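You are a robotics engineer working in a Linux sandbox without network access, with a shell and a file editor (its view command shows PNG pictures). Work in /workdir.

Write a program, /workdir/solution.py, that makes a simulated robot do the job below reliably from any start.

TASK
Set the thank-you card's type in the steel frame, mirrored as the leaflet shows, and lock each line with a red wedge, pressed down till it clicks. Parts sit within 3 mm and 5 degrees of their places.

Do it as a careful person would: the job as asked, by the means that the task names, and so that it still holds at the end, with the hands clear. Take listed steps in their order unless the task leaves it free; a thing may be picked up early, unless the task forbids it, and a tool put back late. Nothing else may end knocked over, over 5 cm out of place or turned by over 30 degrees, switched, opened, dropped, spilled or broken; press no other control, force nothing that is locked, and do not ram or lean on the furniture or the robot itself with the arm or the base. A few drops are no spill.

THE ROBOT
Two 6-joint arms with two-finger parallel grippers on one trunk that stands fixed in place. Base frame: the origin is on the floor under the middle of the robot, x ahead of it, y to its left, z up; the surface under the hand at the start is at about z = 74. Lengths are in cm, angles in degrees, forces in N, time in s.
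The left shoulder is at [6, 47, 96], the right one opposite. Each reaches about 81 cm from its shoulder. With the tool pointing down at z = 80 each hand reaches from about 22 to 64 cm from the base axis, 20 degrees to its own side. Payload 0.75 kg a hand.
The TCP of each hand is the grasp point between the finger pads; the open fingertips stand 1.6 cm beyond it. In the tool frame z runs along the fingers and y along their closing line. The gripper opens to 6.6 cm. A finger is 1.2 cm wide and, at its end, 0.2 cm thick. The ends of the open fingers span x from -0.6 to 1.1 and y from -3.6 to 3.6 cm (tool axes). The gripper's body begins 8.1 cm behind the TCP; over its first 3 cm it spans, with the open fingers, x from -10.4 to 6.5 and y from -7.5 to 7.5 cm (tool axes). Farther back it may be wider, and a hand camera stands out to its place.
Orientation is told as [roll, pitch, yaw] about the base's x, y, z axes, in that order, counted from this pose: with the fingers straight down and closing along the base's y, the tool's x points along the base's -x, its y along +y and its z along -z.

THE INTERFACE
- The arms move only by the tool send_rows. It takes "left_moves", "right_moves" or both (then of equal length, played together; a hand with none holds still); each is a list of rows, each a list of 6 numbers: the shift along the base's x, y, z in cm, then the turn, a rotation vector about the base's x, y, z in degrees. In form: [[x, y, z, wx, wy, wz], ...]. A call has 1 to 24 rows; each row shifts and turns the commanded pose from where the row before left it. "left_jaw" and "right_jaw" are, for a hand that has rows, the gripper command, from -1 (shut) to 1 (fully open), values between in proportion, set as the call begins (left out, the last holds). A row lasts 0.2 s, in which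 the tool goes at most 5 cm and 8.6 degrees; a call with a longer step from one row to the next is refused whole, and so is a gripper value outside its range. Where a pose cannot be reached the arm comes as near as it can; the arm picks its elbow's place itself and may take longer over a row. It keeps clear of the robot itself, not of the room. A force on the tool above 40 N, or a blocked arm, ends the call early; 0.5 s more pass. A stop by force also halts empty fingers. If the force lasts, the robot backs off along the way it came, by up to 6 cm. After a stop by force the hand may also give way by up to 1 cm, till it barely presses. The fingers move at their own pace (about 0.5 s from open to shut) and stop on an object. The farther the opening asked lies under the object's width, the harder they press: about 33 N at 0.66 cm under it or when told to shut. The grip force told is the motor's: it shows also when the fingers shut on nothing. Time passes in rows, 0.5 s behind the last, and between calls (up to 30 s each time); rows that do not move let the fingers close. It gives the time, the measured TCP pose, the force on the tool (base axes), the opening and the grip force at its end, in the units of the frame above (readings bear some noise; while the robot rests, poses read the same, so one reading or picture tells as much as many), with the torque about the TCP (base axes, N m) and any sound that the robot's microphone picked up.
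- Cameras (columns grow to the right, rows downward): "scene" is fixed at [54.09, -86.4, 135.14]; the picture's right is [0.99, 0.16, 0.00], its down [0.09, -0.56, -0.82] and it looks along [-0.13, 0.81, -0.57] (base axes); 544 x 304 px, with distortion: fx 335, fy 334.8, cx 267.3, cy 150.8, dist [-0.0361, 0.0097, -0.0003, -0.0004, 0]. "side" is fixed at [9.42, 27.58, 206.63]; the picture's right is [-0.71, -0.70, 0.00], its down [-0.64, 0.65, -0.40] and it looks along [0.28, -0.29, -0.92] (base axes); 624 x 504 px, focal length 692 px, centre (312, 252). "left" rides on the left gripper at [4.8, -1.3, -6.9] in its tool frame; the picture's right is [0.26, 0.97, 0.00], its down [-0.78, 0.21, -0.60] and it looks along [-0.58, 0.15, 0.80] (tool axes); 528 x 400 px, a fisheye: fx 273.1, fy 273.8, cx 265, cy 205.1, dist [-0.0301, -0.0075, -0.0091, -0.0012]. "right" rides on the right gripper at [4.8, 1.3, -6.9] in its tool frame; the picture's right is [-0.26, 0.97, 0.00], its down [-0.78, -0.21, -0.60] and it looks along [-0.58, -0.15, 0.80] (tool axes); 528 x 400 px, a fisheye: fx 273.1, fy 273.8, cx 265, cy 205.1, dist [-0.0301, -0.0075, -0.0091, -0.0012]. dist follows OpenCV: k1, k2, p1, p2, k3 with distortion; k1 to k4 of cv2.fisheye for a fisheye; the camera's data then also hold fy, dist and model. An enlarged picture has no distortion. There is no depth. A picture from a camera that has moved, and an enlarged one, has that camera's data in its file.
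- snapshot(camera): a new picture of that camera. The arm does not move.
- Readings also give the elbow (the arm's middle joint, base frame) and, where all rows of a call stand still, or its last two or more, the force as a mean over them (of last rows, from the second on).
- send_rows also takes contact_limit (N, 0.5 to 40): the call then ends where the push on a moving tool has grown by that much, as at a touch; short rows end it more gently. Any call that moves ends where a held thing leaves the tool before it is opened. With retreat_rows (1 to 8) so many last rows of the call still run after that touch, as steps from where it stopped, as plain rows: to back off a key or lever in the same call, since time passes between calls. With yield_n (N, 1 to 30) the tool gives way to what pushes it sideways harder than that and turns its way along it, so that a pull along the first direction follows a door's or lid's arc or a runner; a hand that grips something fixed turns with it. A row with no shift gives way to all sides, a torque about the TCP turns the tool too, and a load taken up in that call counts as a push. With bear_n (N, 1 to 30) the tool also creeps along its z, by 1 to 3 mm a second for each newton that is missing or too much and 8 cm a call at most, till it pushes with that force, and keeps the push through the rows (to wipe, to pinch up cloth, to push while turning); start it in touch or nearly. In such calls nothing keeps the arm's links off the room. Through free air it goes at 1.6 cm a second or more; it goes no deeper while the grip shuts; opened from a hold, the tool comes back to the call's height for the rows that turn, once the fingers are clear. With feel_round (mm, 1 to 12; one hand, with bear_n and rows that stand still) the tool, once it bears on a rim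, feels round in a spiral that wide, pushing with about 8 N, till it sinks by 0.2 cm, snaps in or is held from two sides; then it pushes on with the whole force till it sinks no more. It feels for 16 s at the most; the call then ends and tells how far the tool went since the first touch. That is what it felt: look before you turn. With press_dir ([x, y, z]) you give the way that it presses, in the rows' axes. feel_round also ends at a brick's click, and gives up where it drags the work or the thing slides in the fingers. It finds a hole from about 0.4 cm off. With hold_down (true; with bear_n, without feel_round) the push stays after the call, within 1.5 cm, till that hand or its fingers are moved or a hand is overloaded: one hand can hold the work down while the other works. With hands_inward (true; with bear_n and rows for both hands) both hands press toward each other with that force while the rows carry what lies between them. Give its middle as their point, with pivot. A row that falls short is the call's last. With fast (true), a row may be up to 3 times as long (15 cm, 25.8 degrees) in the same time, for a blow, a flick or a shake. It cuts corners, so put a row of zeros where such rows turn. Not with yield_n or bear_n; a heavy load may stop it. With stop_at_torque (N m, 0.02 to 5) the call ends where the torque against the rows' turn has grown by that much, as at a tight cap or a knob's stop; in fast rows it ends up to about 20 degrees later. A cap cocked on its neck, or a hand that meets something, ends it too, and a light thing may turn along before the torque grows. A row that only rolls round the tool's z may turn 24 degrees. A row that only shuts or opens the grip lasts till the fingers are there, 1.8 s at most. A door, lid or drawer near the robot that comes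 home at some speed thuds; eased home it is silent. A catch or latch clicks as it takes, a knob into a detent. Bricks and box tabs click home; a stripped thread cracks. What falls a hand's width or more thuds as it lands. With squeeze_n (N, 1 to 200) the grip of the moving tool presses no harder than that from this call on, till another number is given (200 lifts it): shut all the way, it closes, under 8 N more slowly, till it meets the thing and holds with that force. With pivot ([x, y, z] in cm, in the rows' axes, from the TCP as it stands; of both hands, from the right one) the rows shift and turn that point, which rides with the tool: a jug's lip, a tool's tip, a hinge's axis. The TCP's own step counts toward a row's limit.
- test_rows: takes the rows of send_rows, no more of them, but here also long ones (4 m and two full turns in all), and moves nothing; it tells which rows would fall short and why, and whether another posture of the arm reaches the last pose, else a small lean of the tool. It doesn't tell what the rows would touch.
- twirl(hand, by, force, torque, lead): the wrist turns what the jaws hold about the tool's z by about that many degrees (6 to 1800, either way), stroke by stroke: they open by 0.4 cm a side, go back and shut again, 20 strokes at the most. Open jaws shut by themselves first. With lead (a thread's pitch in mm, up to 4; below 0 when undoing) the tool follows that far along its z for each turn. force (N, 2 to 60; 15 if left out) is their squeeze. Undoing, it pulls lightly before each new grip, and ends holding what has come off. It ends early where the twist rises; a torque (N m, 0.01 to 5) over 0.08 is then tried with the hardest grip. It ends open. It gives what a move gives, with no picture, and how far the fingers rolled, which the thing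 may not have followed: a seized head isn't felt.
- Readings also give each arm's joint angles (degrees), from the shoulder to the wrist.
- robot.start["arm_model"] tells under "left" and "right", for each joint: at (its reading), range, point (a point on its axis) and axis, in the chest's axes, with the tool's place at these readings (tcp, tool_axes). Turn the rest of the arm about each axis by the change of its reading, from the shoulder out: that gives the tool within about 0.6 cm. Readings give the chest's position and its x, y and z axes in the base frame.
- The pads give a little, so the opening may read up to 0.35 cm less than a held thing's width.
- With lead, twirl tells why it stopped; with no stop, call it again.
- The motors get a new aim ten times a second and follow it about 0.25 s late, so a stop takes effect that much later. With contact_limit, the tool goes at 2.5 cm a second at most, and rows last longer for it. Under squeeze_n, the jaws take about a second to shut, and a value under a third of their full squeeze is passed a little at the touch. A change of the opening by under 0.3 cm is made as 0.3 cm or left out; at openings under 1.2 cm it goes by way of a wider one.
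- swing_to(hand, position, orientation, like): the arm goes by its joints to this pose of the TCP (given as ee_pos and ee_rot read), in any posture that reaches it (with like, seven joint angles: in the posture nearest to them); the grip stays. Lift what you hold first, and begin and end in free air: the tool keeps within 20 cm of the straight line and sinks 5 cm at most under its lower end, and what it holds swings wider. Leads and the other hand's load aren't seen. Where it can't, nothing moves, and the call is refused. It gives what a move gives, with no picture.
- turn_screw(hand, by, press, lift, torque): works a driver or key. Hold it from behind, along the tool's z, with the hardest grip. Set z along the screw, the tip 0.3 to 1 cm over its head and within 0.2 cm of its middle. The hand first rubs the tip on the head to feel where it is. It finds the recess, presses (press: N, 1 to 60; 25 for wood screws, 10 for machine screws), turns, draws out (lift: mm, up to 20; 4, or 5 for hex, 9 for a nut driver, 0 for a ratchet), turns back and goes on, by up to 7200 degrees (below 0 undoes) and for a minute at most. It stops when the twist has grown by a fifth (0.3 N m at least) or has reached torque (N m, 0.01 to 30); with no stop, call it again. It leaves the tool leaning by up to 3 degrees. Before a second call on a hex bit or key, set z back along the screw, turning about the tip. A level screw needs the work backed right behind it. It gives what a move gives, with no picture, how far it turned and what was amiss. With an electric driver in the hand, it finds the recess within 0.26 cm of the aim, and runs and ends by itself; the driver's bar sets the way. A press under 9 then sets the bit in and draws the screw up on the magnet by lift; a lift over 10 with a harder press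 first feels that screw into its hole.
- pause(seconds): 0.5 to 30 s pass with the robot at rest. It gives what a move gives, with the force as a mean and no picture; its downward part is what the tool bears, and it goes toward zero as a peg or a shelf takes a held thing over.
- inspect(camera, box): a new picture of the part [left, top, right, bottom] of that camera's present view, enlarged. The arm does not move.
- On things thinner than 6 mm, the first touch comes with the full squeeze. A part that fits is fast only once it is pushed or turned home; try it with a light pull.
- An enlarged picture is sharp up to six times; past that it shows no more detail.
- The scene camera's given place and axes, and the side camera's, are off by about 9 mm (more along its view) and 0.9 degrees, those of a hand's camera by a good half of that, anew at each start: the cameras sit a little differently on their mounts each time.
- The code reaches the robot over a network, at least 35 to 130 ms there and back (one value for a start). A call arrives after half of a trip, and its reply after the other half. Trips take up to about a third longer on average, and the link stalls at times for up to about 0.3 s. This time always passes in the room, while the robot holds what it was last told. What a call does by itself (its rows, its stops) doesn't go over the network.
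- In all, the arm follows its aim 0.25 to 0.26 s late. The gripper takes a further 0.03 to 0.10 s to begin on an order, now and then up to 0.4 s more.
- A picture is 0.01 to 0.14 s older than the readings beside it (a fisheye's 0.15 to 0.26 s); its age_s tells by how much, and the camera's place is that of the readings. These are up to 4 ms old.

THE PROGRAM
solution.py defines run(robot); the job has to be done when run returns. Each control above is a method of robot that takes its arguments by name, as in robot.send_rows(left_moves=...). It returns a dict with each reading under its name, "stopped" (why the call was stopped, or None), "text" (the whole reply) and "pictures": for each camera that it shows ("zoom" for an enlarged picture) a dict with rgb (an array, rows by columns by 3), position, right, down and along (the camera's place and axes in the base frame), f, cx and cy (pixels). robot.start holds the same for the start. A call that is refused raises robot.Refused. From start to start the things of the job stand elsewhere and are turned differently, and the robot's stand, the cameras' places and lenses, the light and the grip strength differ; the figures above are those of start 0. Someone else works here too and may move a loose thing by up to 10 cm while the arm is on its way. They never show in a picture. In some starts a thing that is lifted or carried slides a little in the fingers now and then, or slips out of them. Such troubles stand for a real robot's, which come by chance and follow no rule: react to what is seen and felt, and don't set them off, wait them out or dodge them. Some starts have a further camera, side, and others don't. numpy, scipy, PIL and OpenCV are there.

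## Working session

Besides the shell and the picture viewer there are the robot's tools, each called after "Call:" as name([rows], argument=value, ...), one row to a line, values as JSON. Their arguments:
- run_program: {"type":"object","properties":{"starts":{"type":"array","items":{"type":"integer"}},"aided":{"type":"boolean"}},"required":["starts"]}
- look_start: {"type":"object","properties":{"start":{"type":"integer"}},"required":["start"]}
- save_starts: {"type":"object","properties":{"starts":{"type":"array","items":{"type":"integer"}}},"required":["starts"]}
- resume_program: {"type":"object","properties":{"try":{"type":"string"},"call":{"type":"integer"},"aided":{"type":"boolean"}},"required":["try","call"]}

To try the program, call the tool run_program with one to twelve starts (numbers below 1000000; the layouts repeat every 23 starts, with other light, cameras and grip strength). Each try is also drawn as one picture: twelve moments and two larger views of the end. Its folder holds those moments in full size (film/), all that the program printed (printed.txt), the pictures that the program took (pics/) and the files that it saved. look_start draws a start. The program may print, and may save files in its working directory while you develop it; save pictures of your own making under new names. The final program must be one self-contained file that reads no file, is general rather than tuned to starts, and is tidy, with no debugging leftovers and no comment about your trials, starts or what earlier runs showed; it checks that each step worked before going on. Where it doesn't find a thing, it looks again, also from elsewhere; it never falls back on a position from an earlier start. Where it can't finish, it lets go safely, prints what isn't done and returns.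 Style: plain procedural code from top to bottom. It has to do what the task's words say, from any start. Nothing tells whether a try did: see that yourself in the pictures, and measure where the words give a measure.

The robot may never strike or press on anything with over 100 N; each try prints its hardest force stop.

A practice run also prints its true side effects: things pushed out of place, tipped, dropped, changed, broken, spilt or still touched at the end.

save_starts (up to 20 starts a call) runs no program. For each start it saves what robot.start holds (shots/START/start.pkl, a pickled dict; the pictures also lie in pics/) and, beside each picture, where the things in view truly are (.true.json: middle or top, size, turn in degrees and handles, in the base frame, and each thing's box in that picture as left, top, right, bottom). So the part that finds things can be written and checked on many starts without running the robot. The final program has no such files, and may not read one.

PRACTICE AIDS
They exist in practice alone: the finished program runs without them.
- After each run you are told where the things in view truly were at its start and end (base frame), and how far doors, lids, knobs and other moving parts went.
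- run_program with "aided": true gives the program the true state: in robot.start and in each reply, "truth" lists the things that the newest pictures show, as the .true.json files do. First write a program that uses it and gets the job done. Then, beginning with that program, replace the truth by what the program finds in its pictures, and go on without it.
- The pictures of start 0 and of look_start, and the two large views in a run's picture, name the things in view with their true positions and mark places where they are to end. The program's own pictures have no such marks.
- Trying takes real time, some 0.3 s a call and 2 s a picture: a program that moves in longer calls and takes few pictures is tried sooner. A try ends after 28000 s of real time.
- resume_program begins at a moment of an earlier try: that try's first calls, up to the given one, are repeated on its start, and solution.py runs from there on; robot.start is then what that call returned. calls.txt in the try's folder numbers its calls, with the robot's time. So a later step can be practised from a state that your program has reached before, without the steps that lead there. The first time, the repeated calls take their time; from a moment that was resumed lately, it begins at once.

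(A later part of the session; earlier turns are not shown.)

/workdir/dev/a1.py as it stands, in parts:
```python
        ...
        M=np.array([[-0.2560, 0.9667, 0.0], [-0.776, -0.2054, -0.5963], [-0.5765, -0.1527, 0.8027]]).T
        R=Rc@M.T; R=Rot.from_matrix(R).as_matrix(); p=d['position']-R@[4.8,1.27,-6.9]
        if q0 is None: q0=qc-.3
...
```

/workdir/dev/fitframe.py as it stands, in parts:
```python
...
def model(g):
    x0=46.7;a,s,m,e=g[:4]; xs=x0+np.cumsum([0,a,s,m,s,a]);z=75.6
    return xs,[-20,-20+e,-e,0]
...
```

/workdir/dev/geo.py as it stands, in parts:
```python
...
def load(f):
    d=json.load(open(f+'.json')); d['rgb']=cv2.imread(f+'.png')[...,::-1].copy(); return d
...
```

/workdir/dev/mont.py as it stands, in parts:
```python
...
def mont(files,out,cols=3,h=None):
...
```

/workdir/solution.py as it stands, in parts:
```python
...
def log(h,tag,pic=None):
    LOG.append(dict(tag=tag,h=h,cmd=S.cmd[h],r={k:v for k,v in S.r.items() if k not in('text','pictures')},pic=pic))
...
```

View /workdir/dev/m.png

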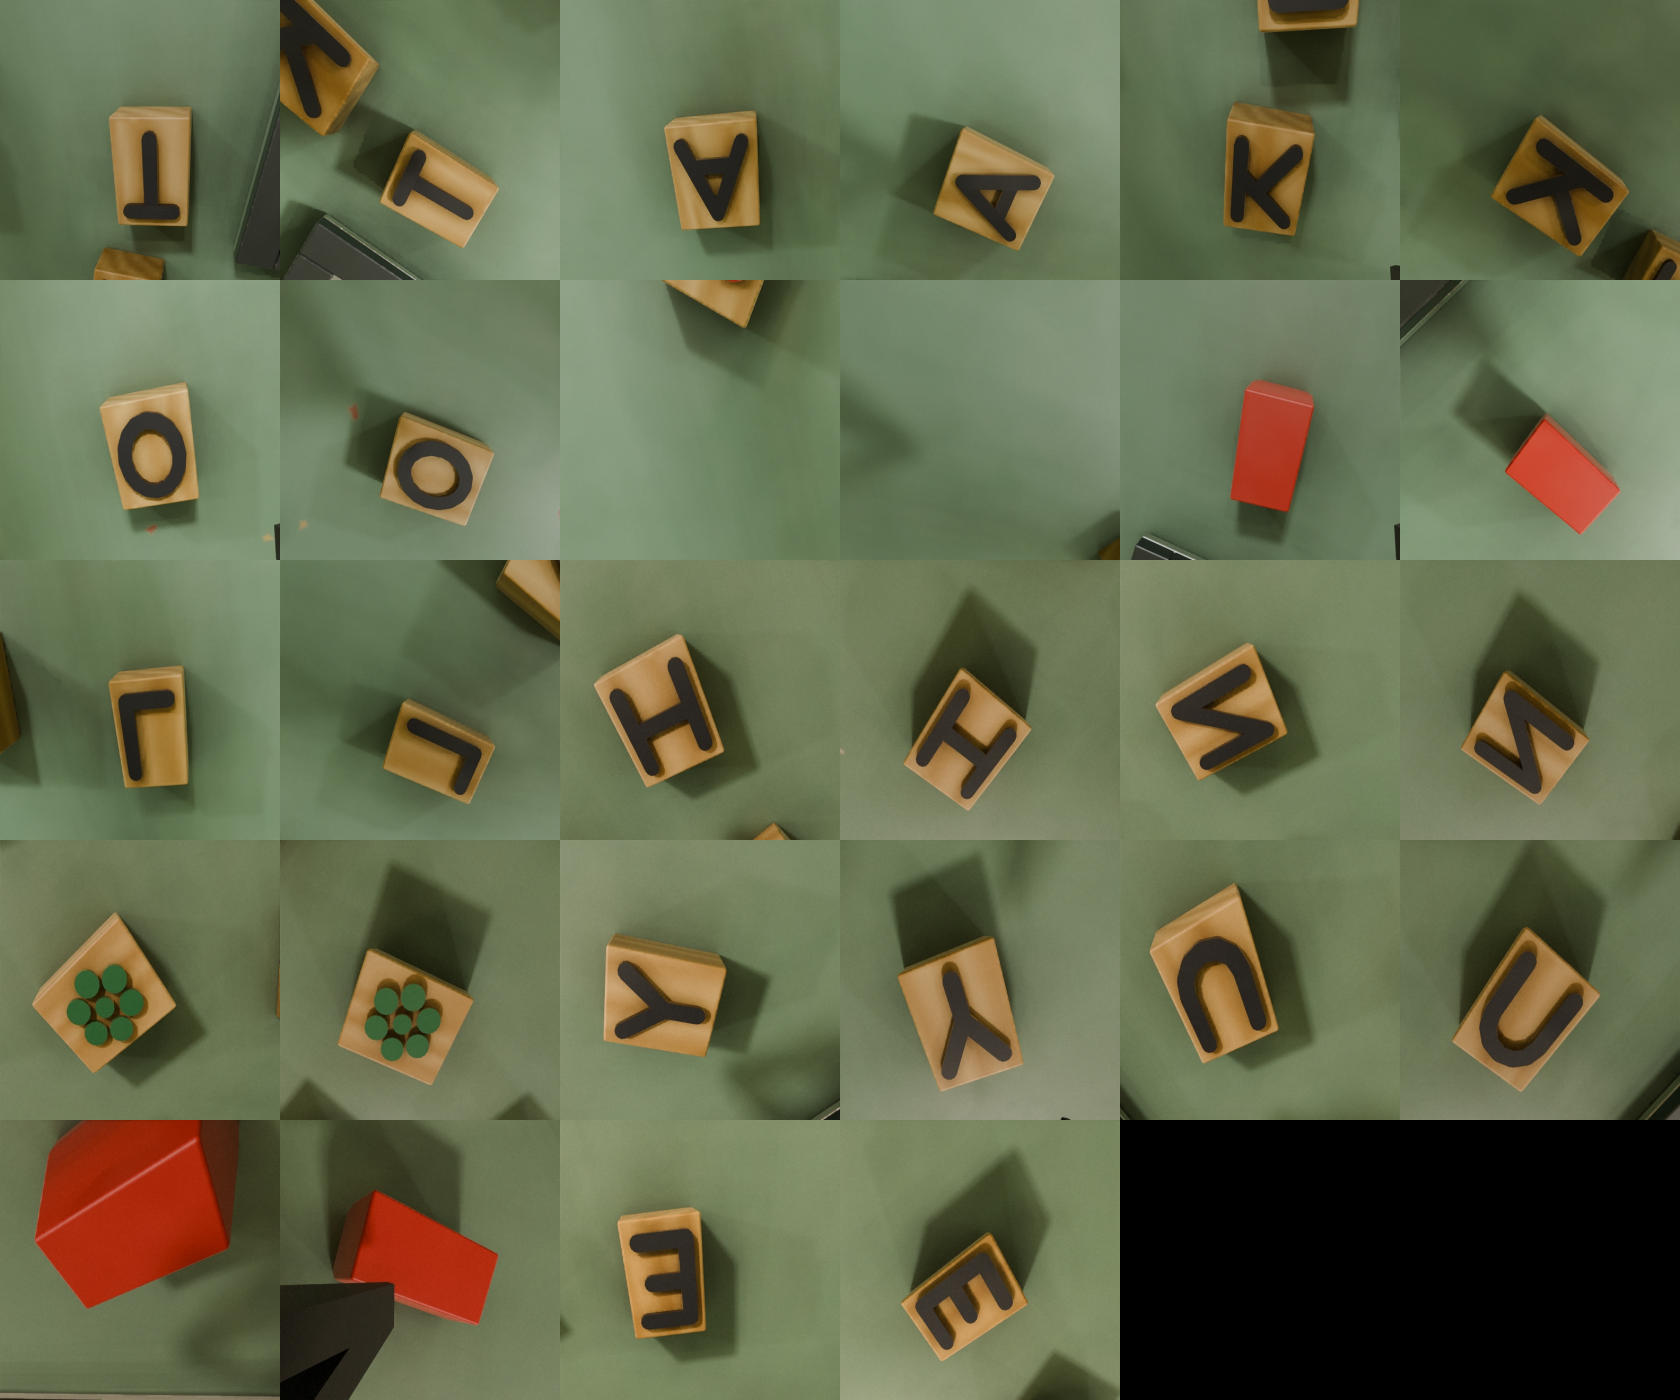

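```bash
cd /workdir; cat > dev/vis.py <<'E'
import numpy as np, cv2
from scipy.spatial.transform import Rotation as Rot
def rv(v): return Rot.from_rotvec(np.radians(v)).as_matrix()
def rvof(R): return np.degrees(Rot.from_matrix(R).as_rotvec())
def pose(p=(0,0,0),R=None):
    T=np.eye(4);T[:3,3]=p
    if R is not None: T[:3,:3]=R
    return T
def ap(T,P): return np.asarray(P)@T[:3,:3].T+T[:3,3]
inv=np.linalg.inv
def campose(d): return pose(d['position'],Rot.from_matrix(np.array([d['right'],d['down'],d['along']]).T).as_matrix())
def project(d,P):
    r=np.hypot(P[...,0],P[...,1])+1e-9
    if d.get('model')=='fisheye':
        t=np.arctan2(r,P[...,2]);k=d['dist'];t2=t*t
        s=t*(1+t2*(k[0]+t2*(k[1]+t2*(k[2]+t2*k[3]))))/r
    else: s=1/np.maximum(P[...,2],1e-3)
    return np.stack([d['f']*s*P[...,0]+d['cx']+OFF,d.get('fy',d['f'])*s*P[...,1]+d['cy']+OFF],-1)
OFF=0
MIX=np.array([[1,-.6,-.4],[-.5,-.5,0],[0,-1.5,.7]],np.float32)
def feats(d):
    if 'F' not in d: d['F']=cv2.GaussianBlur(d['rgb'].astype(np.float32)@MIX.T,(0,0),.7)
    return d['F']
def prism(out,z0,z1,ch,step,corners=True):
    """rows: point, tangent, normal a, normal b, channel; outline runs with the solid on its left"""
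    out=np.array(out,float);rows=[]
    D=np.roll(out,-1,0)-out;Ln=np.linalg.norm(D,axis=1);D/=Ln[:,None];N=np.c_[D[:,1],-D[:,0]]
    for a,d,l,n,d0,n0 in zip(out,D,Ln,N,np.roll(D,1,0),np.roll(N,1,0)):
        k=max(1,round(l/step))
        for s in (np.arange(k)+.5)/k*l:
            for z,u in((z0,-1),(z1,1)): rows.append([*(a+s*d),z,*d,0,*n,0,0,0,u,ch])
        if corners and d0[0]*d[1]-d0[1]*d[0]>.1:
            k=max(1,round((z1-z0)/step))
            for z in z0+(np.arange(k)+.5)/k*(z1-z0): rows.append([*a,z,0,0,1,*n,0,*n0,0,ch])
    return np.array(rows)
def rect(x0,x1,y0,y1): return [(x0,y0),(x1,y0),(x1,y1),(x0,y1)]
def frame_model(L=20,D=12.8,e=1.6,s=3.8,m=2.0,zf=.4,H=1.6):
    E=[prism(rect(-L/2,L/2,-D/2,D/2),zf,H,2,.5)]
    for a,b in((m/2,m/2+s),(-m/2-s,-m/2)): E.append(prism(rect(-L/2+e,L/2-e,a,b)[::-1],zf,H,2,.5))
    B=[(-L/2,L/2,a,b,0,H) for a,b in((-D/2,-m/2-s),(-m/2,m/2),(m/2+s,D/2))]+[(a,b,-D/2,D/2,0,H) for a,b in((-L/2,-L/2+e),(L/2-e,L/2))]
    return np.vstack(E),np.array(B).reshape(-1,3,2)
def hidden(P,T,boxes,shrink=.04):
    """P in camera frame; T box frame in camera"""
    Ti=inv(T);o=Ti[:3,3];d=ap(Ti,P)-o;d=np.where(np.abs(d)<1e-9,1e-9,d)
    a=(boxes[:,None,:,0]+shrink-o)/d;b=(boxes[:,None,:,1]-shrink-o)/d
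    t0=np.minimum(a,b).max(2);t1=np.maximum(a,b).min(2)
    return ((t0<t1)&(t0<1)&(t1>0)).any(0)
def outline(d,E,T,occ=(),mask=None):
    R=T[:3,:3];P=ap(T,E[:,:3]);Na=E[:,6:9]@R.T;Nb=E[:,9:12]@R.T
    k=((Na*P).sum(1)<0)!=((Nb*P).sum(1)<0)
    uv=project(d,P);H,W=d['rgb'].shape[:2]
    k&=(uv[:,0]>3)&(uv[:,0]<W-4)&(uv[:,1]>3)&(uv[:,1]<H-4)&(P[:,2]>1)
    idx=np.flatnonzero(k)
    for To,B in occ: idx=idx[~hidden(P[idx],To,B)]
    if mask is not None: idx=idx[~mask[uv[idx,1].astype(int),uv[idx,0].astype(int)]]
    P=P[idx];uv=uv[idx]
    J=np.stack([(project(d,P+e*1e-3)-uv)*1e3 for e in np.eye(3)],-1)
    t=np.einsum('nij,nj->ni',J,E[idx,3:6]@R.T);n=np.c_[t[:,1],-t[:,0]];n/=np.linalg.norm(n,axis=1)[:,None]+1e-9
    g=np.einsum('ni,nij->nj',n,J);sg=np.sign((g*(Na+Nb)[idx]).sum(1))[:,None]
    return idx,P,uv,n*sg,g*sg
def find(d,uv,n,ch,reach):
    s=np.arange(-reach-1.5,reach+1.51,.5,dtype=np.float32)
    t=np.c_[-n[:,1],n[:,0]];prof=0
    for o in(-1,0,1):
        xy=(uv+o*t)[:,None]+s[:,None]*n[:,None];xy=xy.astype(np.float32)
        prof=prof+cv2.remap(feats(d),xy[...,0],xy[...,1],cv2.INTER_LINEAR,borderMode=cv2.BORDER_REPLICATE)[np.arange(len(uv)),:,ch]/3
    G=prof[:,:-4]-prof[:,4:];s=s[2:-2]
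    i=np.argmax(G[:,1:-1]*(1-.4*(s[1:-1]/reach)**2),1)+1;r=np.arange(len(uv))
    for _ in range(2): i=np.clip(i+(G[r,i+1]>G[r,i])-(G[r,i-1]>G[r,i])*(G[r,i+1]<=G[r,i]),1,len(s)-2)
    a,b,c=G[r,i-1],G[r,i],G[r,i+1]
    ok=(b>=a)&(b>=c)
    return s[i]+np.clip(.25*(a-c)/np.minimum(a-2*b+c,-1e-6),-.5,.5),b*ok
def twist(x,c): R=Rot.from_rotvec(x[:3]).as_matrix();return pose(c-R@c+x[3:],R)
def fit(d,E,T,boxes=None,mask=None,reaches=(12,8,6,4,3,2,2,2),sig=(.1,2.)):
    for reach in reaches:
        idx,P,uv,n,g=outline(d,E,T,[(T,boxes)] if boxes is not None else (),mask)
        if len(idx)<10: return T,0,None
        off,st=find(d,uv,n,E[idx,12].astype(int),reach)
        c=P.mean(0);A=np.c_[np.cross(P-c,g),g];x=np.zeros(6);w0=np.clip(st/20,0,1)*(st>5)
        for it in range(4):
            r=off-A@x;w=w0/(1+(r/(reach*(.5 if it==0 else .25)))**2)**2
            x=np.linalg.solve(A.T@(A*w[:,None])+np.diag(np.repeat(1/np.array(sig)**2,3)),A.T@(w*off))
        T=twist(x,c)@T
    r=off-A@x
    return T,np.mean((np.abs(r)<1)&(st>5)),(idx,uv,n,off,st,r,w)
def draw(d,E,T,boxes=None,mask=None,z=2,im=None):
    if im is None: im=cv2.resize(d['rgb'][...,::-1],None,fx=z,fy=z,interpolation=cv2.INTER_CUBIC)
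    idx,P,uv,n,g=outline(d,E,T,[(T,boxes)] if boxes is not None else (),mask)
    if len(idx):
        off,st=find(d,uv,n,E[idx,12].astype(int),2)
        for u,o,s in zip(uv,off,st): cv2.circle(im,tuple(np.round(((u+.5)*z-.5)*8).astype(int)),8,(0,255,255) if abs(o)<1 and s>5 else (255,0,255),-1,cv2.LINE_AA,3)
    return im
E
cat > dev/a2.py <<'E'
import sys,pickle,time; sys.path.insert(0,'dev')
from vis import *; from mont import mont
np.set_printoptions(precision=2,suppress=True,linewidth=170)
E,B=frame_model()
W=pose([53.1,-10,74],rv([0,0,-90]))
out={}
for run in ('007_start0','007_start9'):
    L=[e for e in pickle.load(open(f'runs/{run}/log.pkl','rb')) if e['pic'] is not None]
    med=np.median([e['pic']['rgb'].max(2) for e in L[33:]],0)
    mask=cv2.dilate((np.percentile([e['pic']['rgb'].max(2) for e in L[33:]],85,0)<75).astype(np.uint8),np.ones((7,7)))>0
    rng=np.random.default_rng(0);ims=[];res=[]
    corr=np.eye(4)
    for k,e in enumerate(L):
        d=e['pic'];C=campose(d);best=(None,0)
        for j in range(40):
            T0=inv(C)@corr@W
            if j: T0=twist(np.r_[rng.normal(0,.05,3),rng.normal(0,.7,3)],np.zeros(3))@T0
            T,sc,info=fit(d,E,T0,B,mask)
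            if sc>best[1] and len(info[0])>60: best=(T,sc,info)
            if best[1]>.8: break
        T,sc,info=best
        Ct=W@inv(T)
        if sc>.75: corr=C@inv(Ct)
        res.append((e['tag'],e['cmd'],C,Ct,sc))
        if k%6==0: print(k,j,round(sc,2),len(info[0]),np.round(np.sqrt(np.average(info[5]**2,weights=info[6])),2),rvof(Ct[:3,:3]@C[:3,:3].T),Ct[:3,3]-C[:3,3])
        if k in(0,36,42): ims.append(draw(d,E,T,B,mask,1.5))
    out[run]=res
    if run[-1]=='0': I=ims
mont(I[:2]+ims[1:],'dev/m.png',2)
pickle.dump(out,open('dev/cal.pkl','wb'))
E
time python3 dev/a2.py
```

```text
0 39 0.67 203 0.14 [-2.65 -4.36 -0.86] [-0.59  0.98  0.06]
6 39 0.68 187 0.23 [-2.9   0.5  -0.63] [0.41 2.18 1.85]
12 39 0.63 184 0.16 [-2.71 -4.28 -0.76] [-0.58  0.99  0.08]
18 39 0.65 221 0.26 [-6.83 -0.45 -2.47] [0.55 3.87 1.12]
24 39 0.71 201 0.17 [-3.2   0.96 -1.15] [0.89 0.54 1.8 ]
30 39 0.66 183 0.24 [-2.72 -2.34 -0.73] [-0.12  1.32  0.73]
36 39 0.61 210 0.16 [-4.71 -0.82 -0.42] [-1.1   0.81  0.65]
42 39 0.65 242 0.2 [-2.47 -4.56 -0.88] [-0.92  0.59 -0.21]
48 39 0.75 277 0.19 [-3.24  4.54 -0.82] [0.84 1.6  4.19]
54 39 0.7 238 0.21 [-4.48 -3.38 -2.96] [-0.79  0.49  1.09]
60 39 0.74 280 0.21 [-1.96  0.26 -1.51] [0.76 2.33 3.25]
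66 39 0.54 281 0.13 [-2.08 -1.2   0.84] [-1.62  1.13  0.33]
0 39 0.7 176 0.19 [2.41 6.87 1.04] [ 1.79 -2.58  1.09]
6 39 0.74 137 0.2 [-2.    3.91 -0.41] [0.73 1.03 0.49]
12 39 0.7 161 0.18 [2.55 2.13 1.11] [ 0.62 -1.77 -0.49]
18 39 0.65 181 0.27 [-0.82  4.64  0.14] [ 1.49 -1.64  0.3 ]
24 39 0.71 184 0.27 [0.37 5.2  0.55] [ 1.55 -1.98  0.62]
30 39 0.77 162 0.17 [2.6  2.3  1.15] [ 0.63 -1.73 -0.41]
36 39 0.55 241 0.23 [ 1.23  5.25 -0.67] [2.3  0.92 1.1 ]
42 39 0.53 238 0.19 [2.5  1.99 1.11] [ 1.04 -1.16 -0.39]
48 39 0.73 279 0.23 [ 0.41  7.2  -0.32] [3.6  1.18 3.17]
54 39 0.69 204 0.2 [4.07 1.16 1.89] [ 0.17  0.07 -0.35]
60 39 0.75 242 0.28 [-3.2   7.14 -0.41] [2.68 2.54 1.52]
66 39 0.61 265 0.2 [ 0.96  6.41 -0.39] [ 2.67 -0.78  2.43]
real	0m44.956s
user	0m44.752s
sys	0m0.316s
```

View /workdir/dev/m.png

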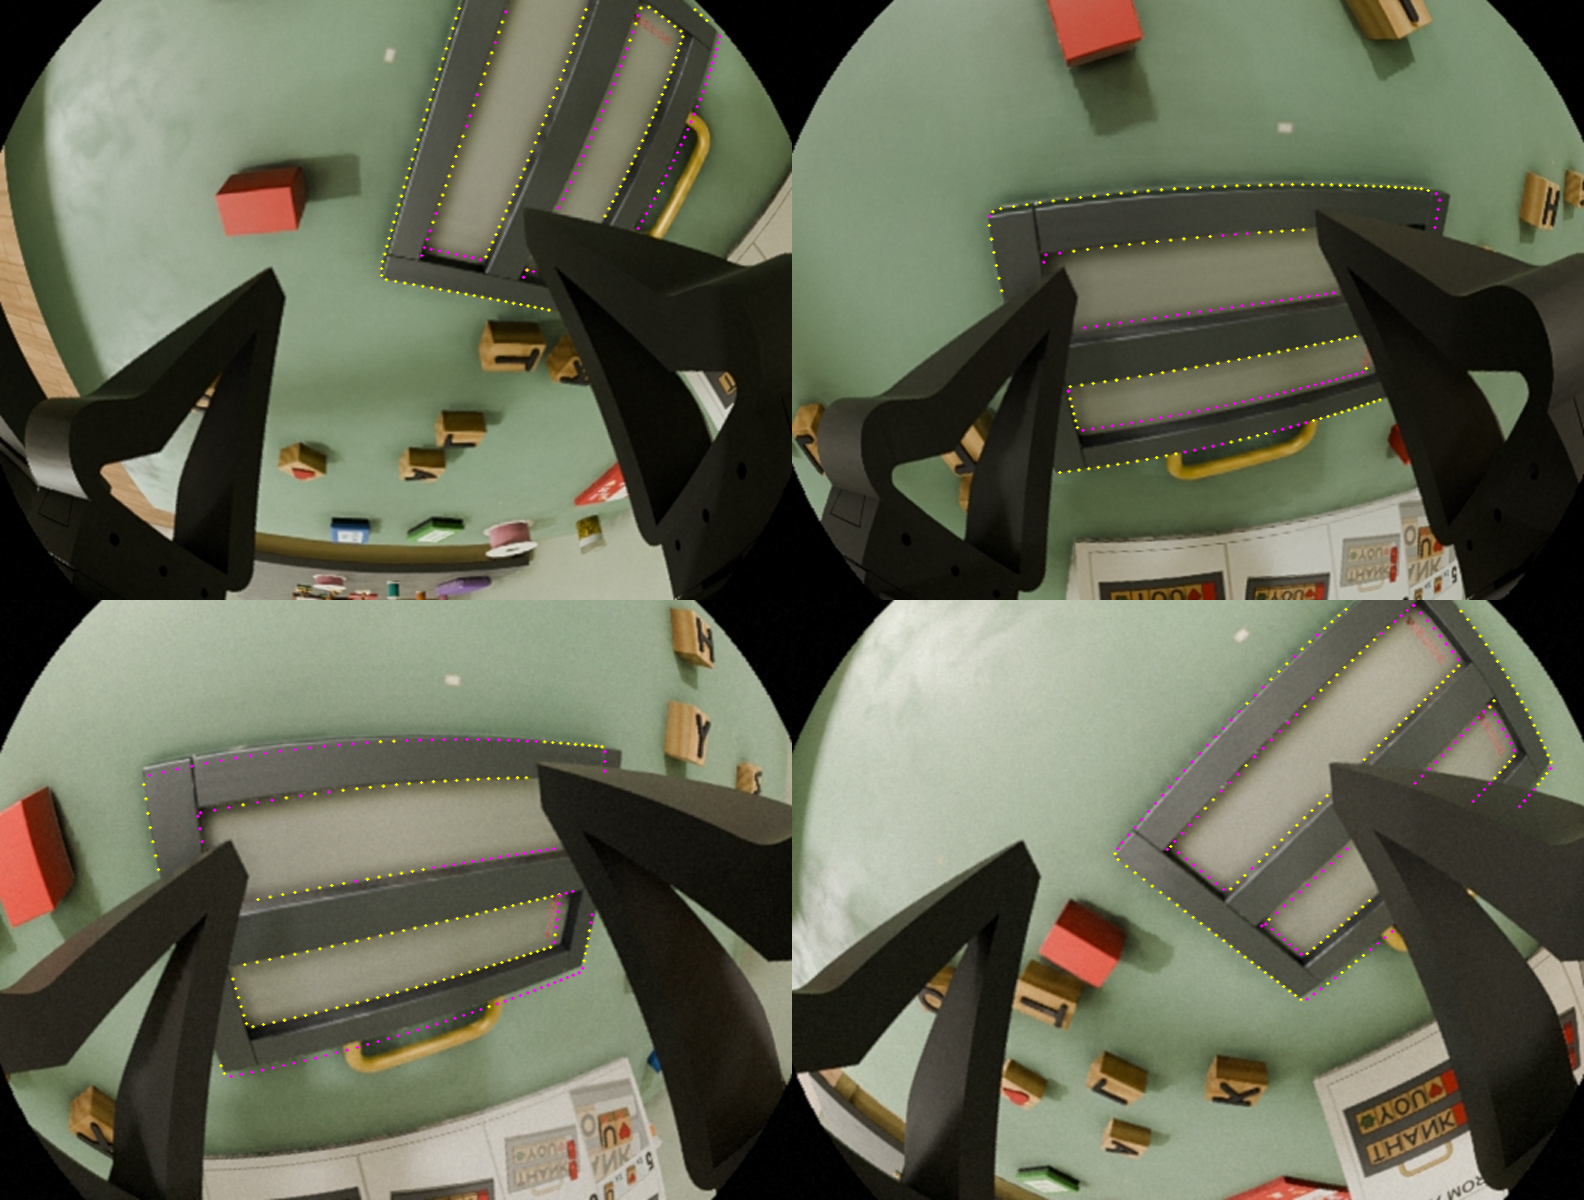

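```bash
cd /workdir; cat > dev/a3.py <<'E'
import sys,pickle,time; sys.path.insert(0,'dev')
import vis
from vis import *; from mont import mont
np.set_printoptions(precision=3,suppress=True,linewidth=170)
def fitdims(views,model,g,free,reaches,verbose=True):
    g=np.array(g,float)
    for reach in reaches:
        E,B=model(*g);dE=[]
        for j in free:
            g2=g.copy();g2[j]+=1e-5;dE.append((model(*g2)[0][:,:3]-E[:,:3])/1e-5)
        H=np.eye(len(free)+2)*1.;b=np.zeros(len(free)+2);sc=[];rs=[]
        for v in views:
            d=v['d'];T,s,info=fit(d,E,v['T'],B,v['mask'],(reach,reach));v['T']=T;sc.append(s);v['sc']=s
            if info is None: continue
            idx,P,uv,n,gg=outline(d,E,T,[(T,B)],v['mask']);off,st=find(d,uv,n,E[idx,12].astype(int),reach)
            w=np.clip(st/20,0,1)*(st>5)/(1+(off/(reach*.3))**2)**2
            A=np.c_[np.cross(P-P.mean(0),gg),gg];D=np.array([(gg*(e[idx]@T[:3,:3].T)).sum(1) for e in dE]).T
            D=np.c_[D,n]
            K=np.linalg.solve(A.T@(A*w[:,None])+1e-6*np.eye(6),A.T@(np.c_[D,off]*w[:,None]));Z=np.c_[D,off]-A@K
            H+=Z[:,:-1].T@(Z[:,:-1]*w[:,None]);b+=Z[:,:-1].T@(w*Z[:,-1]);rs.append(np.sqrt(np.average(off**2,weights=w+1e-9)))
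        x=np.linalg.solve(H[:-2,:-2],b[:-2]);g[free]+=x
        if verbose: print(reach,g,np.round(np.percentile(sc,[10,50,90]),2),np.round(np.median(rs),3),np.linalg.solve(H,b)[-2:])
    return g
if __name__=='__main__':
    W=pose([53.1,-10,74],rv([0,0,-90]))
    cal=pickle.load(open('dev/cal.pkl','rb'));views=[]
    for run in cal:
        L=[e for e in pickle.load(open(f'runs/{run}/log.pkl','rb')) if e['pic'] is not None]
        mask=cv2.dilate((np.percentile([e['pic']['rgb'].max(2) for e in L[33:]],70,0)<85).astype(np.uint8),np.ones((7,7)))>0
        ref=[k for k in range(len(L))]
        c0={'007_start0':([-2.6,-4.4,-.8],[-.7,.8,0]),'007_start9':([2.55,2.1,1.1],[.7,-1.5,-.4])}[run]
        for k,e in enumerate(L):
            C=campose(e['pic']);Ct=pose(C[:3,3]+c0[1],rv(c0[0])@C[:3,:3])
            views.append(dict(d=e['pic'],mask=mask,T=inv(Ct)@W,run=run,k=k,cmd=e['cmd']))
    E,B=frame_model()
    g=fitdims([v for v in views if v['k']>32],frame_model,[20,12.8,1.6,3.8,2,.4,1.6],[1,2,3,4,5],[14,10,8,6,5,4,4,3,3,2,2])
    g=fitdims([v for v in views if v['k']>32 and v['sc']>.75],frame_model,g,[1,2,3,4,5,6],[2,2,2])
    pickle.dump(g,open('dev/g.pkl','wb'))
    E,B=frame_model(*g)
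    mont([draw(v['d'],E,v['T'],B,v['mask'],1.5) for v in [views[i] for i in (36,42,69+42,69+48)]],'dev/m.png',2)
E
time python3 dev/a3.py
```

```text
14 [20.    12.703  1.607  3.69   1.984  0.728  1.6  ] [0.25 0.51 0.71] 1.271 [2.304 2.566]
10 [20.    12.579  1.615  3.644  1.979  0.81   1.6  ] [0.33 0.68 0.89] 0.81 [-0.408  0.988]
8 [20.    12.522  1.625  3.624  1.992  0.853  1.6  ] [0.36 0.75 0.91] 0.619 [-0.375  0.451]
6 [20.    12.503  1.63   3.615  2.008  0.877  1.6  ] [0.39 0.76 0.93] 0.462 [-0.064  0.388]
5 [20.    12.497  1.631  3.611  2.019  0.889  1.6  ] [0.39 0.77 0.93] 0.387 [0.033 0.507]
4 [20.    12.494  1.631  3.608  2.026  0.897  1.6  ] [0.39 0.78 0.94] 0.319 [-0.013  0.667]
4 [20.    12.494  1.631  3.607  2.028  0.9    1.6  ] [0.42 0.78 0.94] 0.314 [0.02  0.627]
3 [20.    12.495  1.631  3.606  2.032  0.905  1.6  ] [0.42 0.77 0.94] 0.263 [-0.034  0.604]
3 [20.    12.494  1.631  3.605  2.033  0.906  1.6  ] [0.42 0.78 0.93] 0.262 [0.006 0.595]
2 [20.    12.496  1.63   3.606  2.034  0.907  1.6  ] [0.41 0.78 0.93] 0.201 [0.014 0.491]
2 [20.    12.497  1.629  3.607  2.034  0.908  1.6  ] [0.41 0.78 0.93] 0.2 [0.037 0.476]
2 [20.    12.498  1.628  3.61   2.031  0.906  1.601] [0.77 0.88 0.94] 0.186 [0.116 0.479]
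2 [20.    12.499  1.628  3.611  2.03   0.906  1.602] [0.77 0.88 0.94] 0.188 [0.128 0.486]
2 [20.    12.499  1.628  3.612  2.029  0.905  1.602] [0.77 0.87 0.94] 0.189 [0.128 0.484]
real	0m4.501s
user	0m4.416s
sys	0m0.288s
```

```bash
cd /workdir; python3 - <<'E'
import cv2,numpy as np,sys
sys.path.insert(0,'dev'); from mont import mont
def g(f,box,z):
    i=cv2.imread(f)[box[1]:box[3],box[0]:box[2]]; i=cv2.resize(i,None,fx=z,fy=z,interpolation=cv2.INTER_CUBIC); return np.clip(i*1.7,0,255).astype(np.uint8)
mont([g('runs/006_start0/pics/022_zoom.png',(0,130,260,390),3),g('runs/005_start0/pics/027_zoom.png',(268,0,528,260),3),g('runs/005_start0/pics/032_zoom.png',(150,330,410,528),3),g('runs/006_start0/pics/033_zoom.png',(120,90,380,290),3)],'dev/m.png',2)
E
```

```text
(no output)
```

View /workdir/dev/m.png

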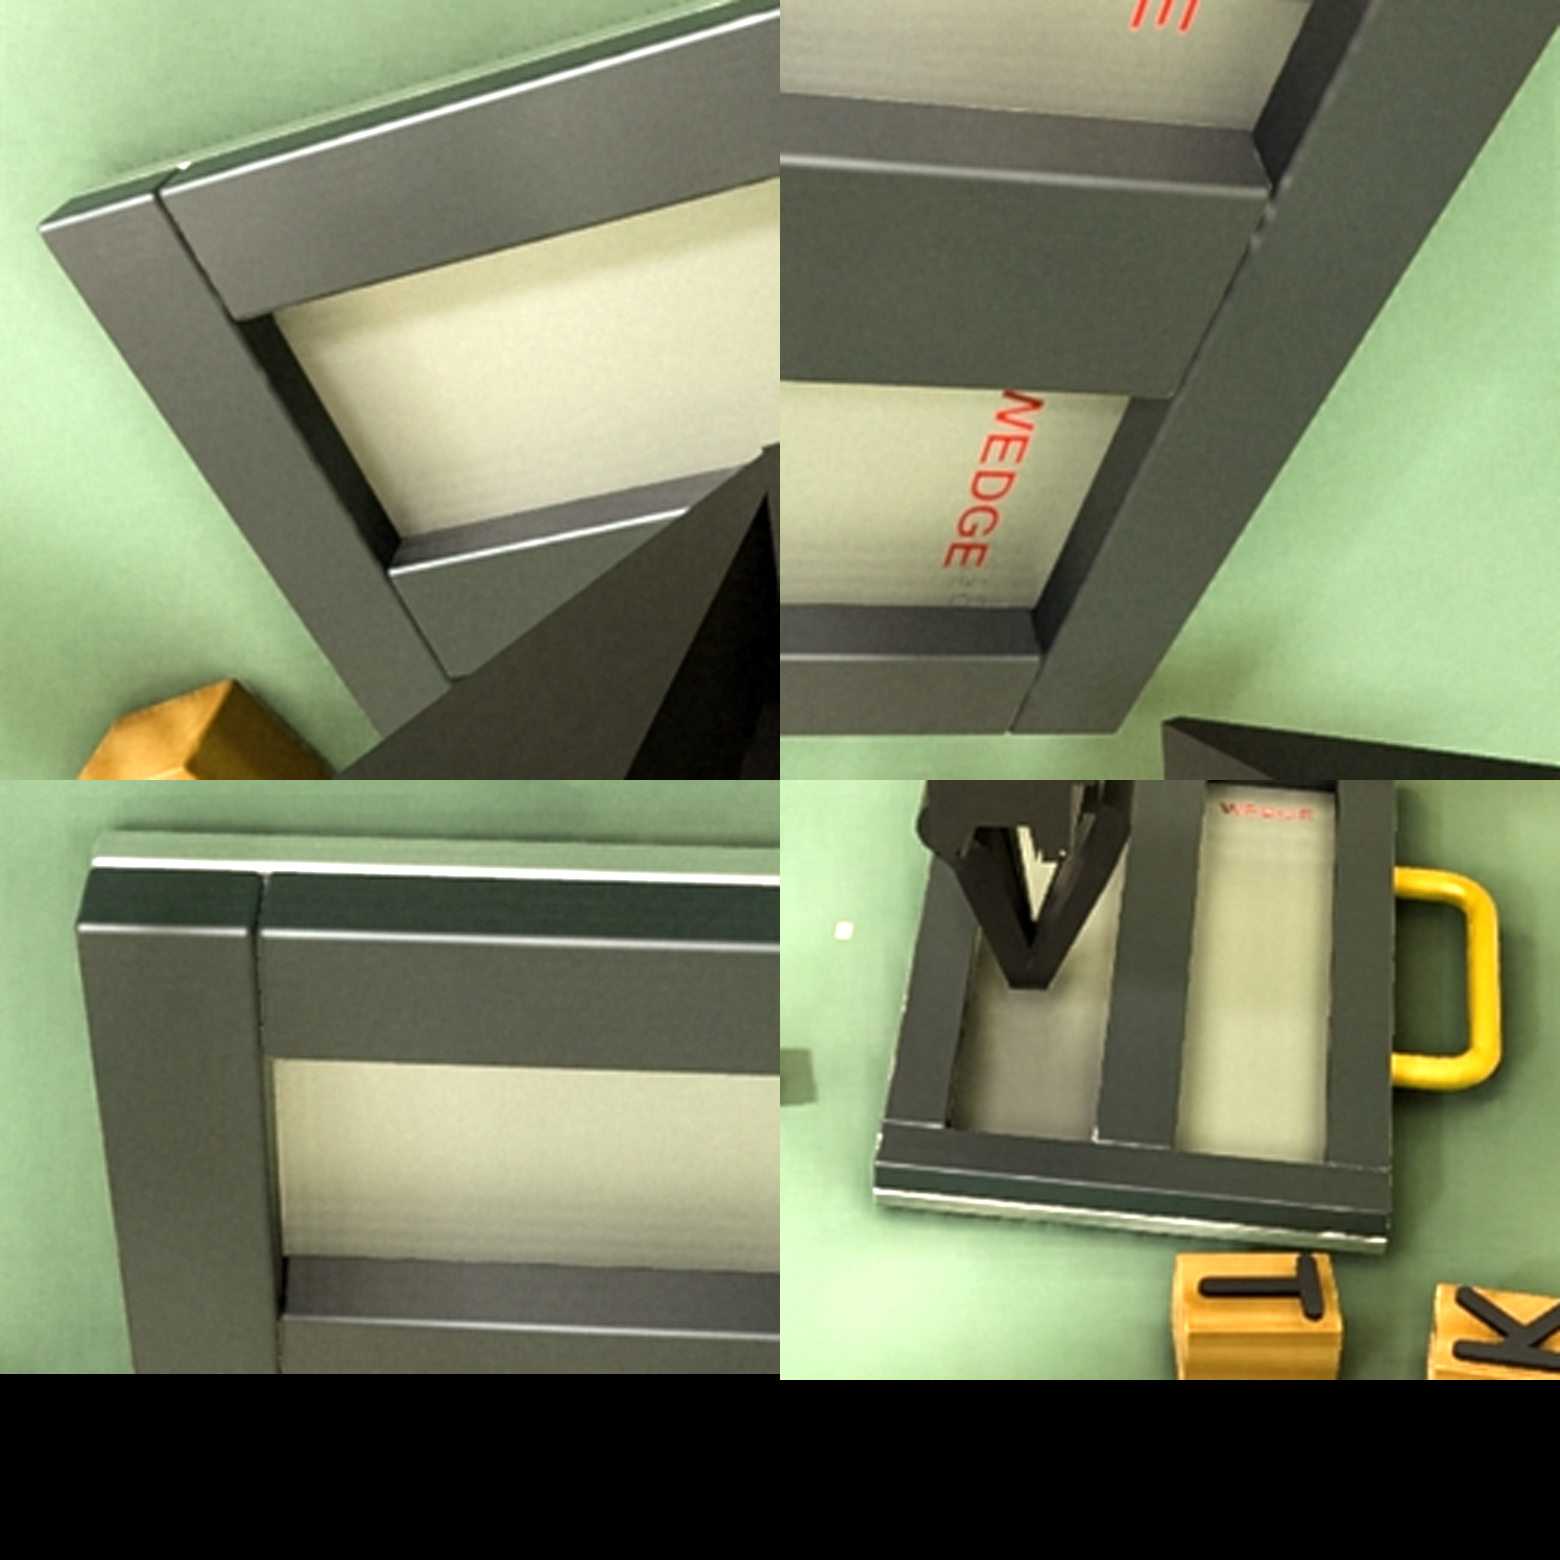

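```bash
cd /workdir; cat > dev/a4.py <<'E'
import sys,pickle,time; sys.path.insert(0,'dev')
from vis import *; from mont import mont; from a3 import fitdims; from geo import load
def fm(L,D,e,s,m,zf,H,zo):
    E,B=frame_model(L,D,e,s,m,zf,H);E2,_=frame_model(L,D,e,s,m,zo,H)
    k=(np.abs(E[:,0])>L/2-.01)|(np.abs(E[:,1])>D/2-.01);E[k]=E2[k];return E,B
W=pose([52.95,-10,74],rv([0,0,-90]));views=[]
for f in ['006_start0/pics/'+n for n in('004','009','022')]+['005_start0/pics/'+n for n in ('004','027')]:
    d=load('runs/'+f+'_zoom');C=campose(d);Ct=pose(C[:3,3]+[-.7,.8,0],rv([-2.6,-4.4,-.8])@C[:3,:3])
    mask=cv2.dilate(cv2.morphologyEx((d['rgb'].max(2)<42).astype(np.uint8),cv2.MORPH_OPEN,np.ones((9,9))),np.ones((9,9)))>0
    E,B=fm(20,12.5,1.6,3.65,2,.85,1.6,.85);best=(0,0);rng=np.random.default_rng(0)
    for j in range(30):
        T,sc,_=fit(d,E,twist(np.r_[rng.normal(0,.01,3),rng.normal(0,.4,3)],np.zeros(3))@inv(Ct)@W,B,mask,(30,20,14,10,8,6,4,3,3))
        if sc>best[1]: best=(T,sc)
    print(f,best[1],d['f']);views.append(dict(d=d,mask=mask,T=best[0]))
g=fitdims(views,fm,[20,12.5,1.6,3.65,2,.85,1.6,.85],[1,2,3,4,5,7],[5,4,3,3,3,3])
for v in views:
    Ct=W@inv(v['T']);C=campose(v['d']);print(v['sc'],rvof(Ct[:3,:3]@C[:3,:3].T),Ct[:3,3]-C[:3,3])
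# blocks
WD=dict(t=2.6,h=3,a=3.1,n=2.9,k=2.8,flower=3,y=2.8,o=3,u=2.7,heart=3,l=2.4,e=2.5)
def bm(w,l,h): return prism(rect(-w/2,w/2,-l/2,l/2),0,h,0,.15),np.array([[[-w/2,w/2],[-l/2,l/2],[0,h]]])
tops={}
for s in (0,5):
    L=pickle.load(open(f'runs/008_start{s}/log.pkl','rb'));truth={t['name']:t for t in pickle.load(open(f'shots/{s}/start.pkl','rb')).get('truth',[])}
    import json,glob
    for f in glob.glob(f'shots/{s}/pics/*.true.json'): truth.update({t['name']:t for t in json.load(open(f))['things']})
    for e in L:
        if 'zoom' not in e['tag'] or 'wedge' in e['tag']: continue
        t=truth[e['tag'][:-5]];nm=t['name'].split()[-2];d=e['pic'];C=campose(d)
        if (s,nm) in((0,'heart'),(5,'k')): continue
        E,B=bm(WD[nm],3.6,2.0);T=inv(C)@pose([*t['centre'][:2],74],rv([0,0,t['yaw']]))
        m=cv2.morphologyEx((feats(d)[...,0]>20).astype(np.uint8),cv2.MORPH_CLOSE,np.ones((9,9)));n,lab,st,cen=cv2.connectedComponentsWithStats(m)
        if n<2: continue
        k=1+np.argmax(st[1:,4]);u=st[k,:2]+st[k,2:4]/2;c=ap(T,[0,0,1.]);T[:3,3]+=np.r_[(u-project(d,c))/d['f']*c[2],0]
        T,sc,_=fit(d,E,T,B,None,(30,20,14,10,8,6,4,3,3),(.02,2))
        uv=project(d,ap(T,np.stack([*np.meshgrid(np.arange(-2,2,.02)+.01,-np.arange(-2,2,.02)-.01),np.full((200,200),2.15)],-1))).astype(np.float32)
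        tops.setdefault(nm,[]).append((dict(d=d,mask=None,T=T),cv2.remap(d['rgb'][...,::-1].copy(),uv[...,0],uv[...,1],cv2.INTER_LINEAR),sc))
pickle.dump(tops,open('dev/tops.pkl','wb'))
ims=[]
for nm,v in tops.items():
    g=fitdims([x[0] for x in v],bm,[WD[nm],3.6,2.0],[0],[3,3,3],False);print(nm,g,np.round([x[0]['sc'] for x in v],2))
    im=cv2.resize(max(v,key=lambda x:x[2])[1],None,fx=2,fy=2)
    for k in range(0,400,50): im[k,::4]=255;im[::4,k]=255
    ims.append(im)
mont(ims,'dev/m.png',4)
E
time python3 dev/a4.py
```

```text
006_start0/pics/004 0.7517241379310344 354.8
006_start0/pics/009 0.9327731092436975 354.8
006_start0/pics/022 0.9586776859504132 414.9
005_start0/pics/004 0.9392523364485982 404.7
005_start0/pics/027 0.9907407407407407 404.7Traceback (most recent call last):
  File "/workdir/dev/a4.py", line 15, in <module>
    g=fitdims(views,fm,[20,12.5,1.6,3.65,2,.85,1.6,.85],[1,2,3,4,5,7],[5,4,3,3,3,3])
  File "/workdir/dev/a3.py", line 10, in fitdims
    g2=g.copy();g2[j]+=1e-5;dE.append((model(*g2)[0][:,:3]-E[:,:3])/1e-5)
                                       ~~~~~^^^^^
  File "/workdir/dev/a4.py", line 5, in fm
    k=(np.abs(E[:,0])>L/2-.01)|(np.abs(E[:,1])>D/2-.01);E[k]=E2[k];return E,B
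                                                             ~~^^^
IndexError: boolean index did not match indexed array along axis 0; size of axis is 596 but size of corresponding boolean axis is 592

real	0m2.092s
user	0m2.160s
sys	0m0.080s
```

View /workdir/dev/m.png

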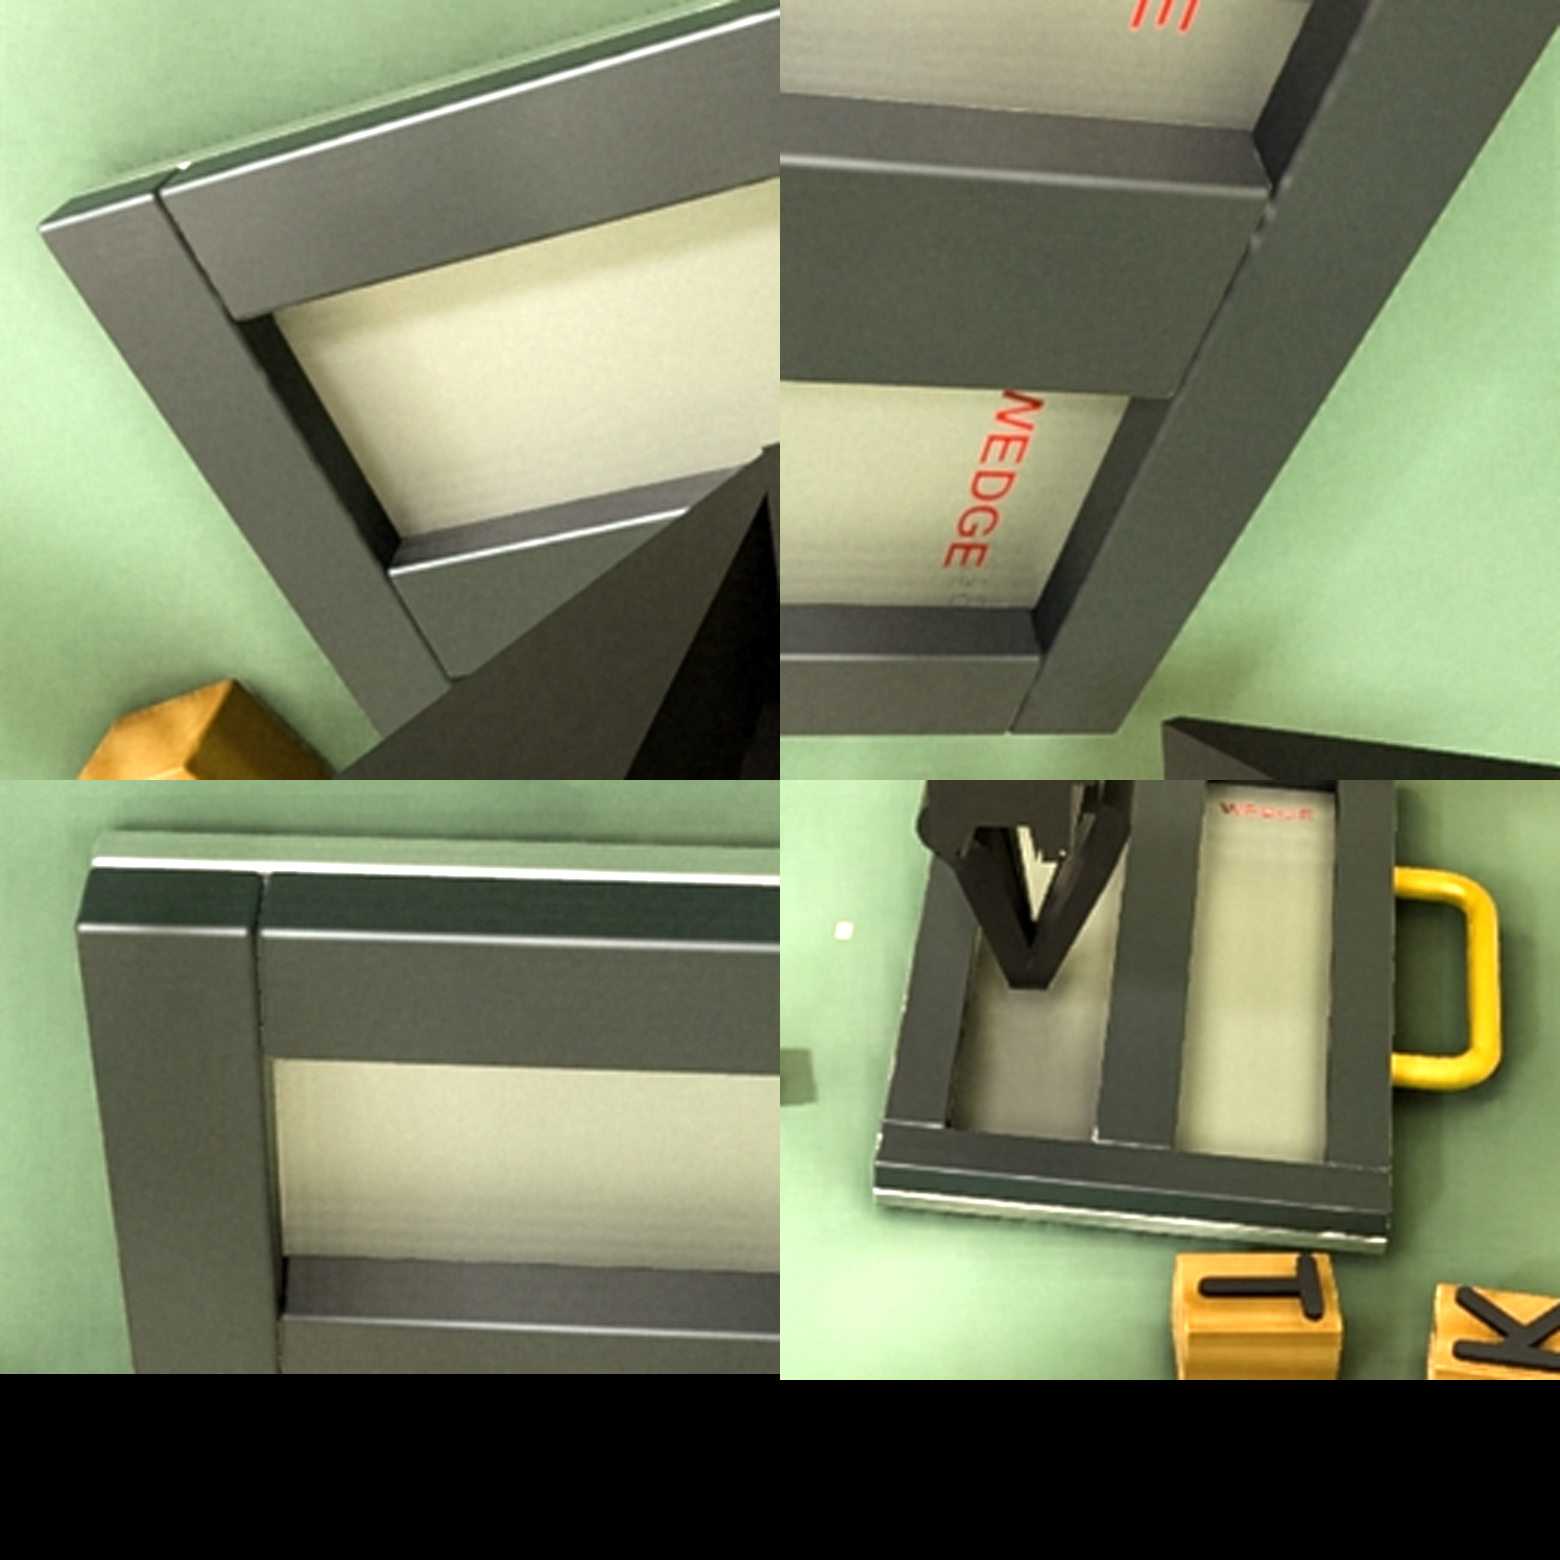

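```bash
cd /workdir; sed -i 's/E,B=frame_model(L,D,e,s,m,zf,H);E2,_=frame_model(L,D,e,s,m,zo,H)/E,B=frame_model(L,D,e,s,m,zf,H);E2=E.copy();E2[E[:,2]==zf,2]=zo/; s/\[20,12.5,1.6,3.65,2,.85,1.6,.85\]/[20,12.5,1.6,3.65,2,.81,1.6,.81]/' dev/a4.py; time python3 dev/a4.py
```

```text
006_start0/pics/004 0.7517241379310344 354.8
006_start0/pics/009 0.9327731092436975 354.8
006_start0/pics/022 0.9586776859504132 414.9
005_start0/pics/004 0.9392523364485982 404.7
005_start0/pics/027 0.9907407407407407 404.7
5 [20.    12.521  1.602  3.684  1.981  0.818  1.6    0.84 ] [0.78 0.94 0.96] 0.379 [-0.175 -0.274]
4 [20.    12.532  1.597  3.691  1.98   0.82   1.6    0.862] [0.8  0.94 0.98] 0.206 [-0.112 -0.146]
3 [20.    12.538  1.594  3.696  1.978  0.819  1.6    0.866] [0.81 0.94 0.98] 0.159 [-0.045 -0.085]
3 [20.    12.538  1.593  3.697  1.978  0.819  1.6    0.868] [0.82 0.95 0.98] 0.145 [-0.056 -0.089]
3 [20.    12.538  1.593  3.697  1.978  0.819  1.6    0.869] [0.81 0.94 0.99] 0.143 [-0.07  -0.088]
3 [20.    12.538  1.593  3.697  1.977  0.819  1.6    0.87 ] [0.8  0.94 0.99] 0.142 [-0.065 -0.086]
0.7206896551724138 [-3.475 -4.228 -2.823] [-1.135  1.103  0.02 ]
0.9282700421940928 [-3.815 -3.993 -1.618] [-0.775  0.811  0.457]
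0.9917355371900827 [-3.374 -3.557 -1.313] [-0.988  0.972  0.097]
0.9436619718309859 [-2.231 -3.538 -0.648] [-0.937  0.991  0.324]
0.9814814814814815 [-1.234 -2.374 -0.074] [-1.574  1.099  0.454]
t [2.601 3.6   2.   ] [0.94 0.92 1.   1.  ]
a [3.074 3.6   2.   ] [0.97 0.94 0.99 0.94]
k [2.81 3.6  2.  ] [0.93 0.92]
o [2.973 3.6   2.   ] [0.96 0.82 0.99 0.96]
l [2.385 3.6   2.   ] [0.89 0.91 0.87 0.92]
h [3.023 3.6   2.   ] [0.88 0.95 0.92 0.84]
n [2.868 3.6   2.   ] [0.94 0.89 0.95 0.79]
flower [3.018 3.6   2.   ] [0.97 0.96 0.94 0.94]
y [2.784 3.6   2.   ] [0.71 0.97 0.93 0.95]
u [2.687 3.6   2.   ] [0.96 0.88 0.99 0.84]
e [2.522 3.6   2.   ] [0.93 0.67 0.95 0.69]
heart [2.97 3.6  2.  ] [0.96 0.97]
real	0m3.377s
user	0m3.012s
sys	0m0.580s
```

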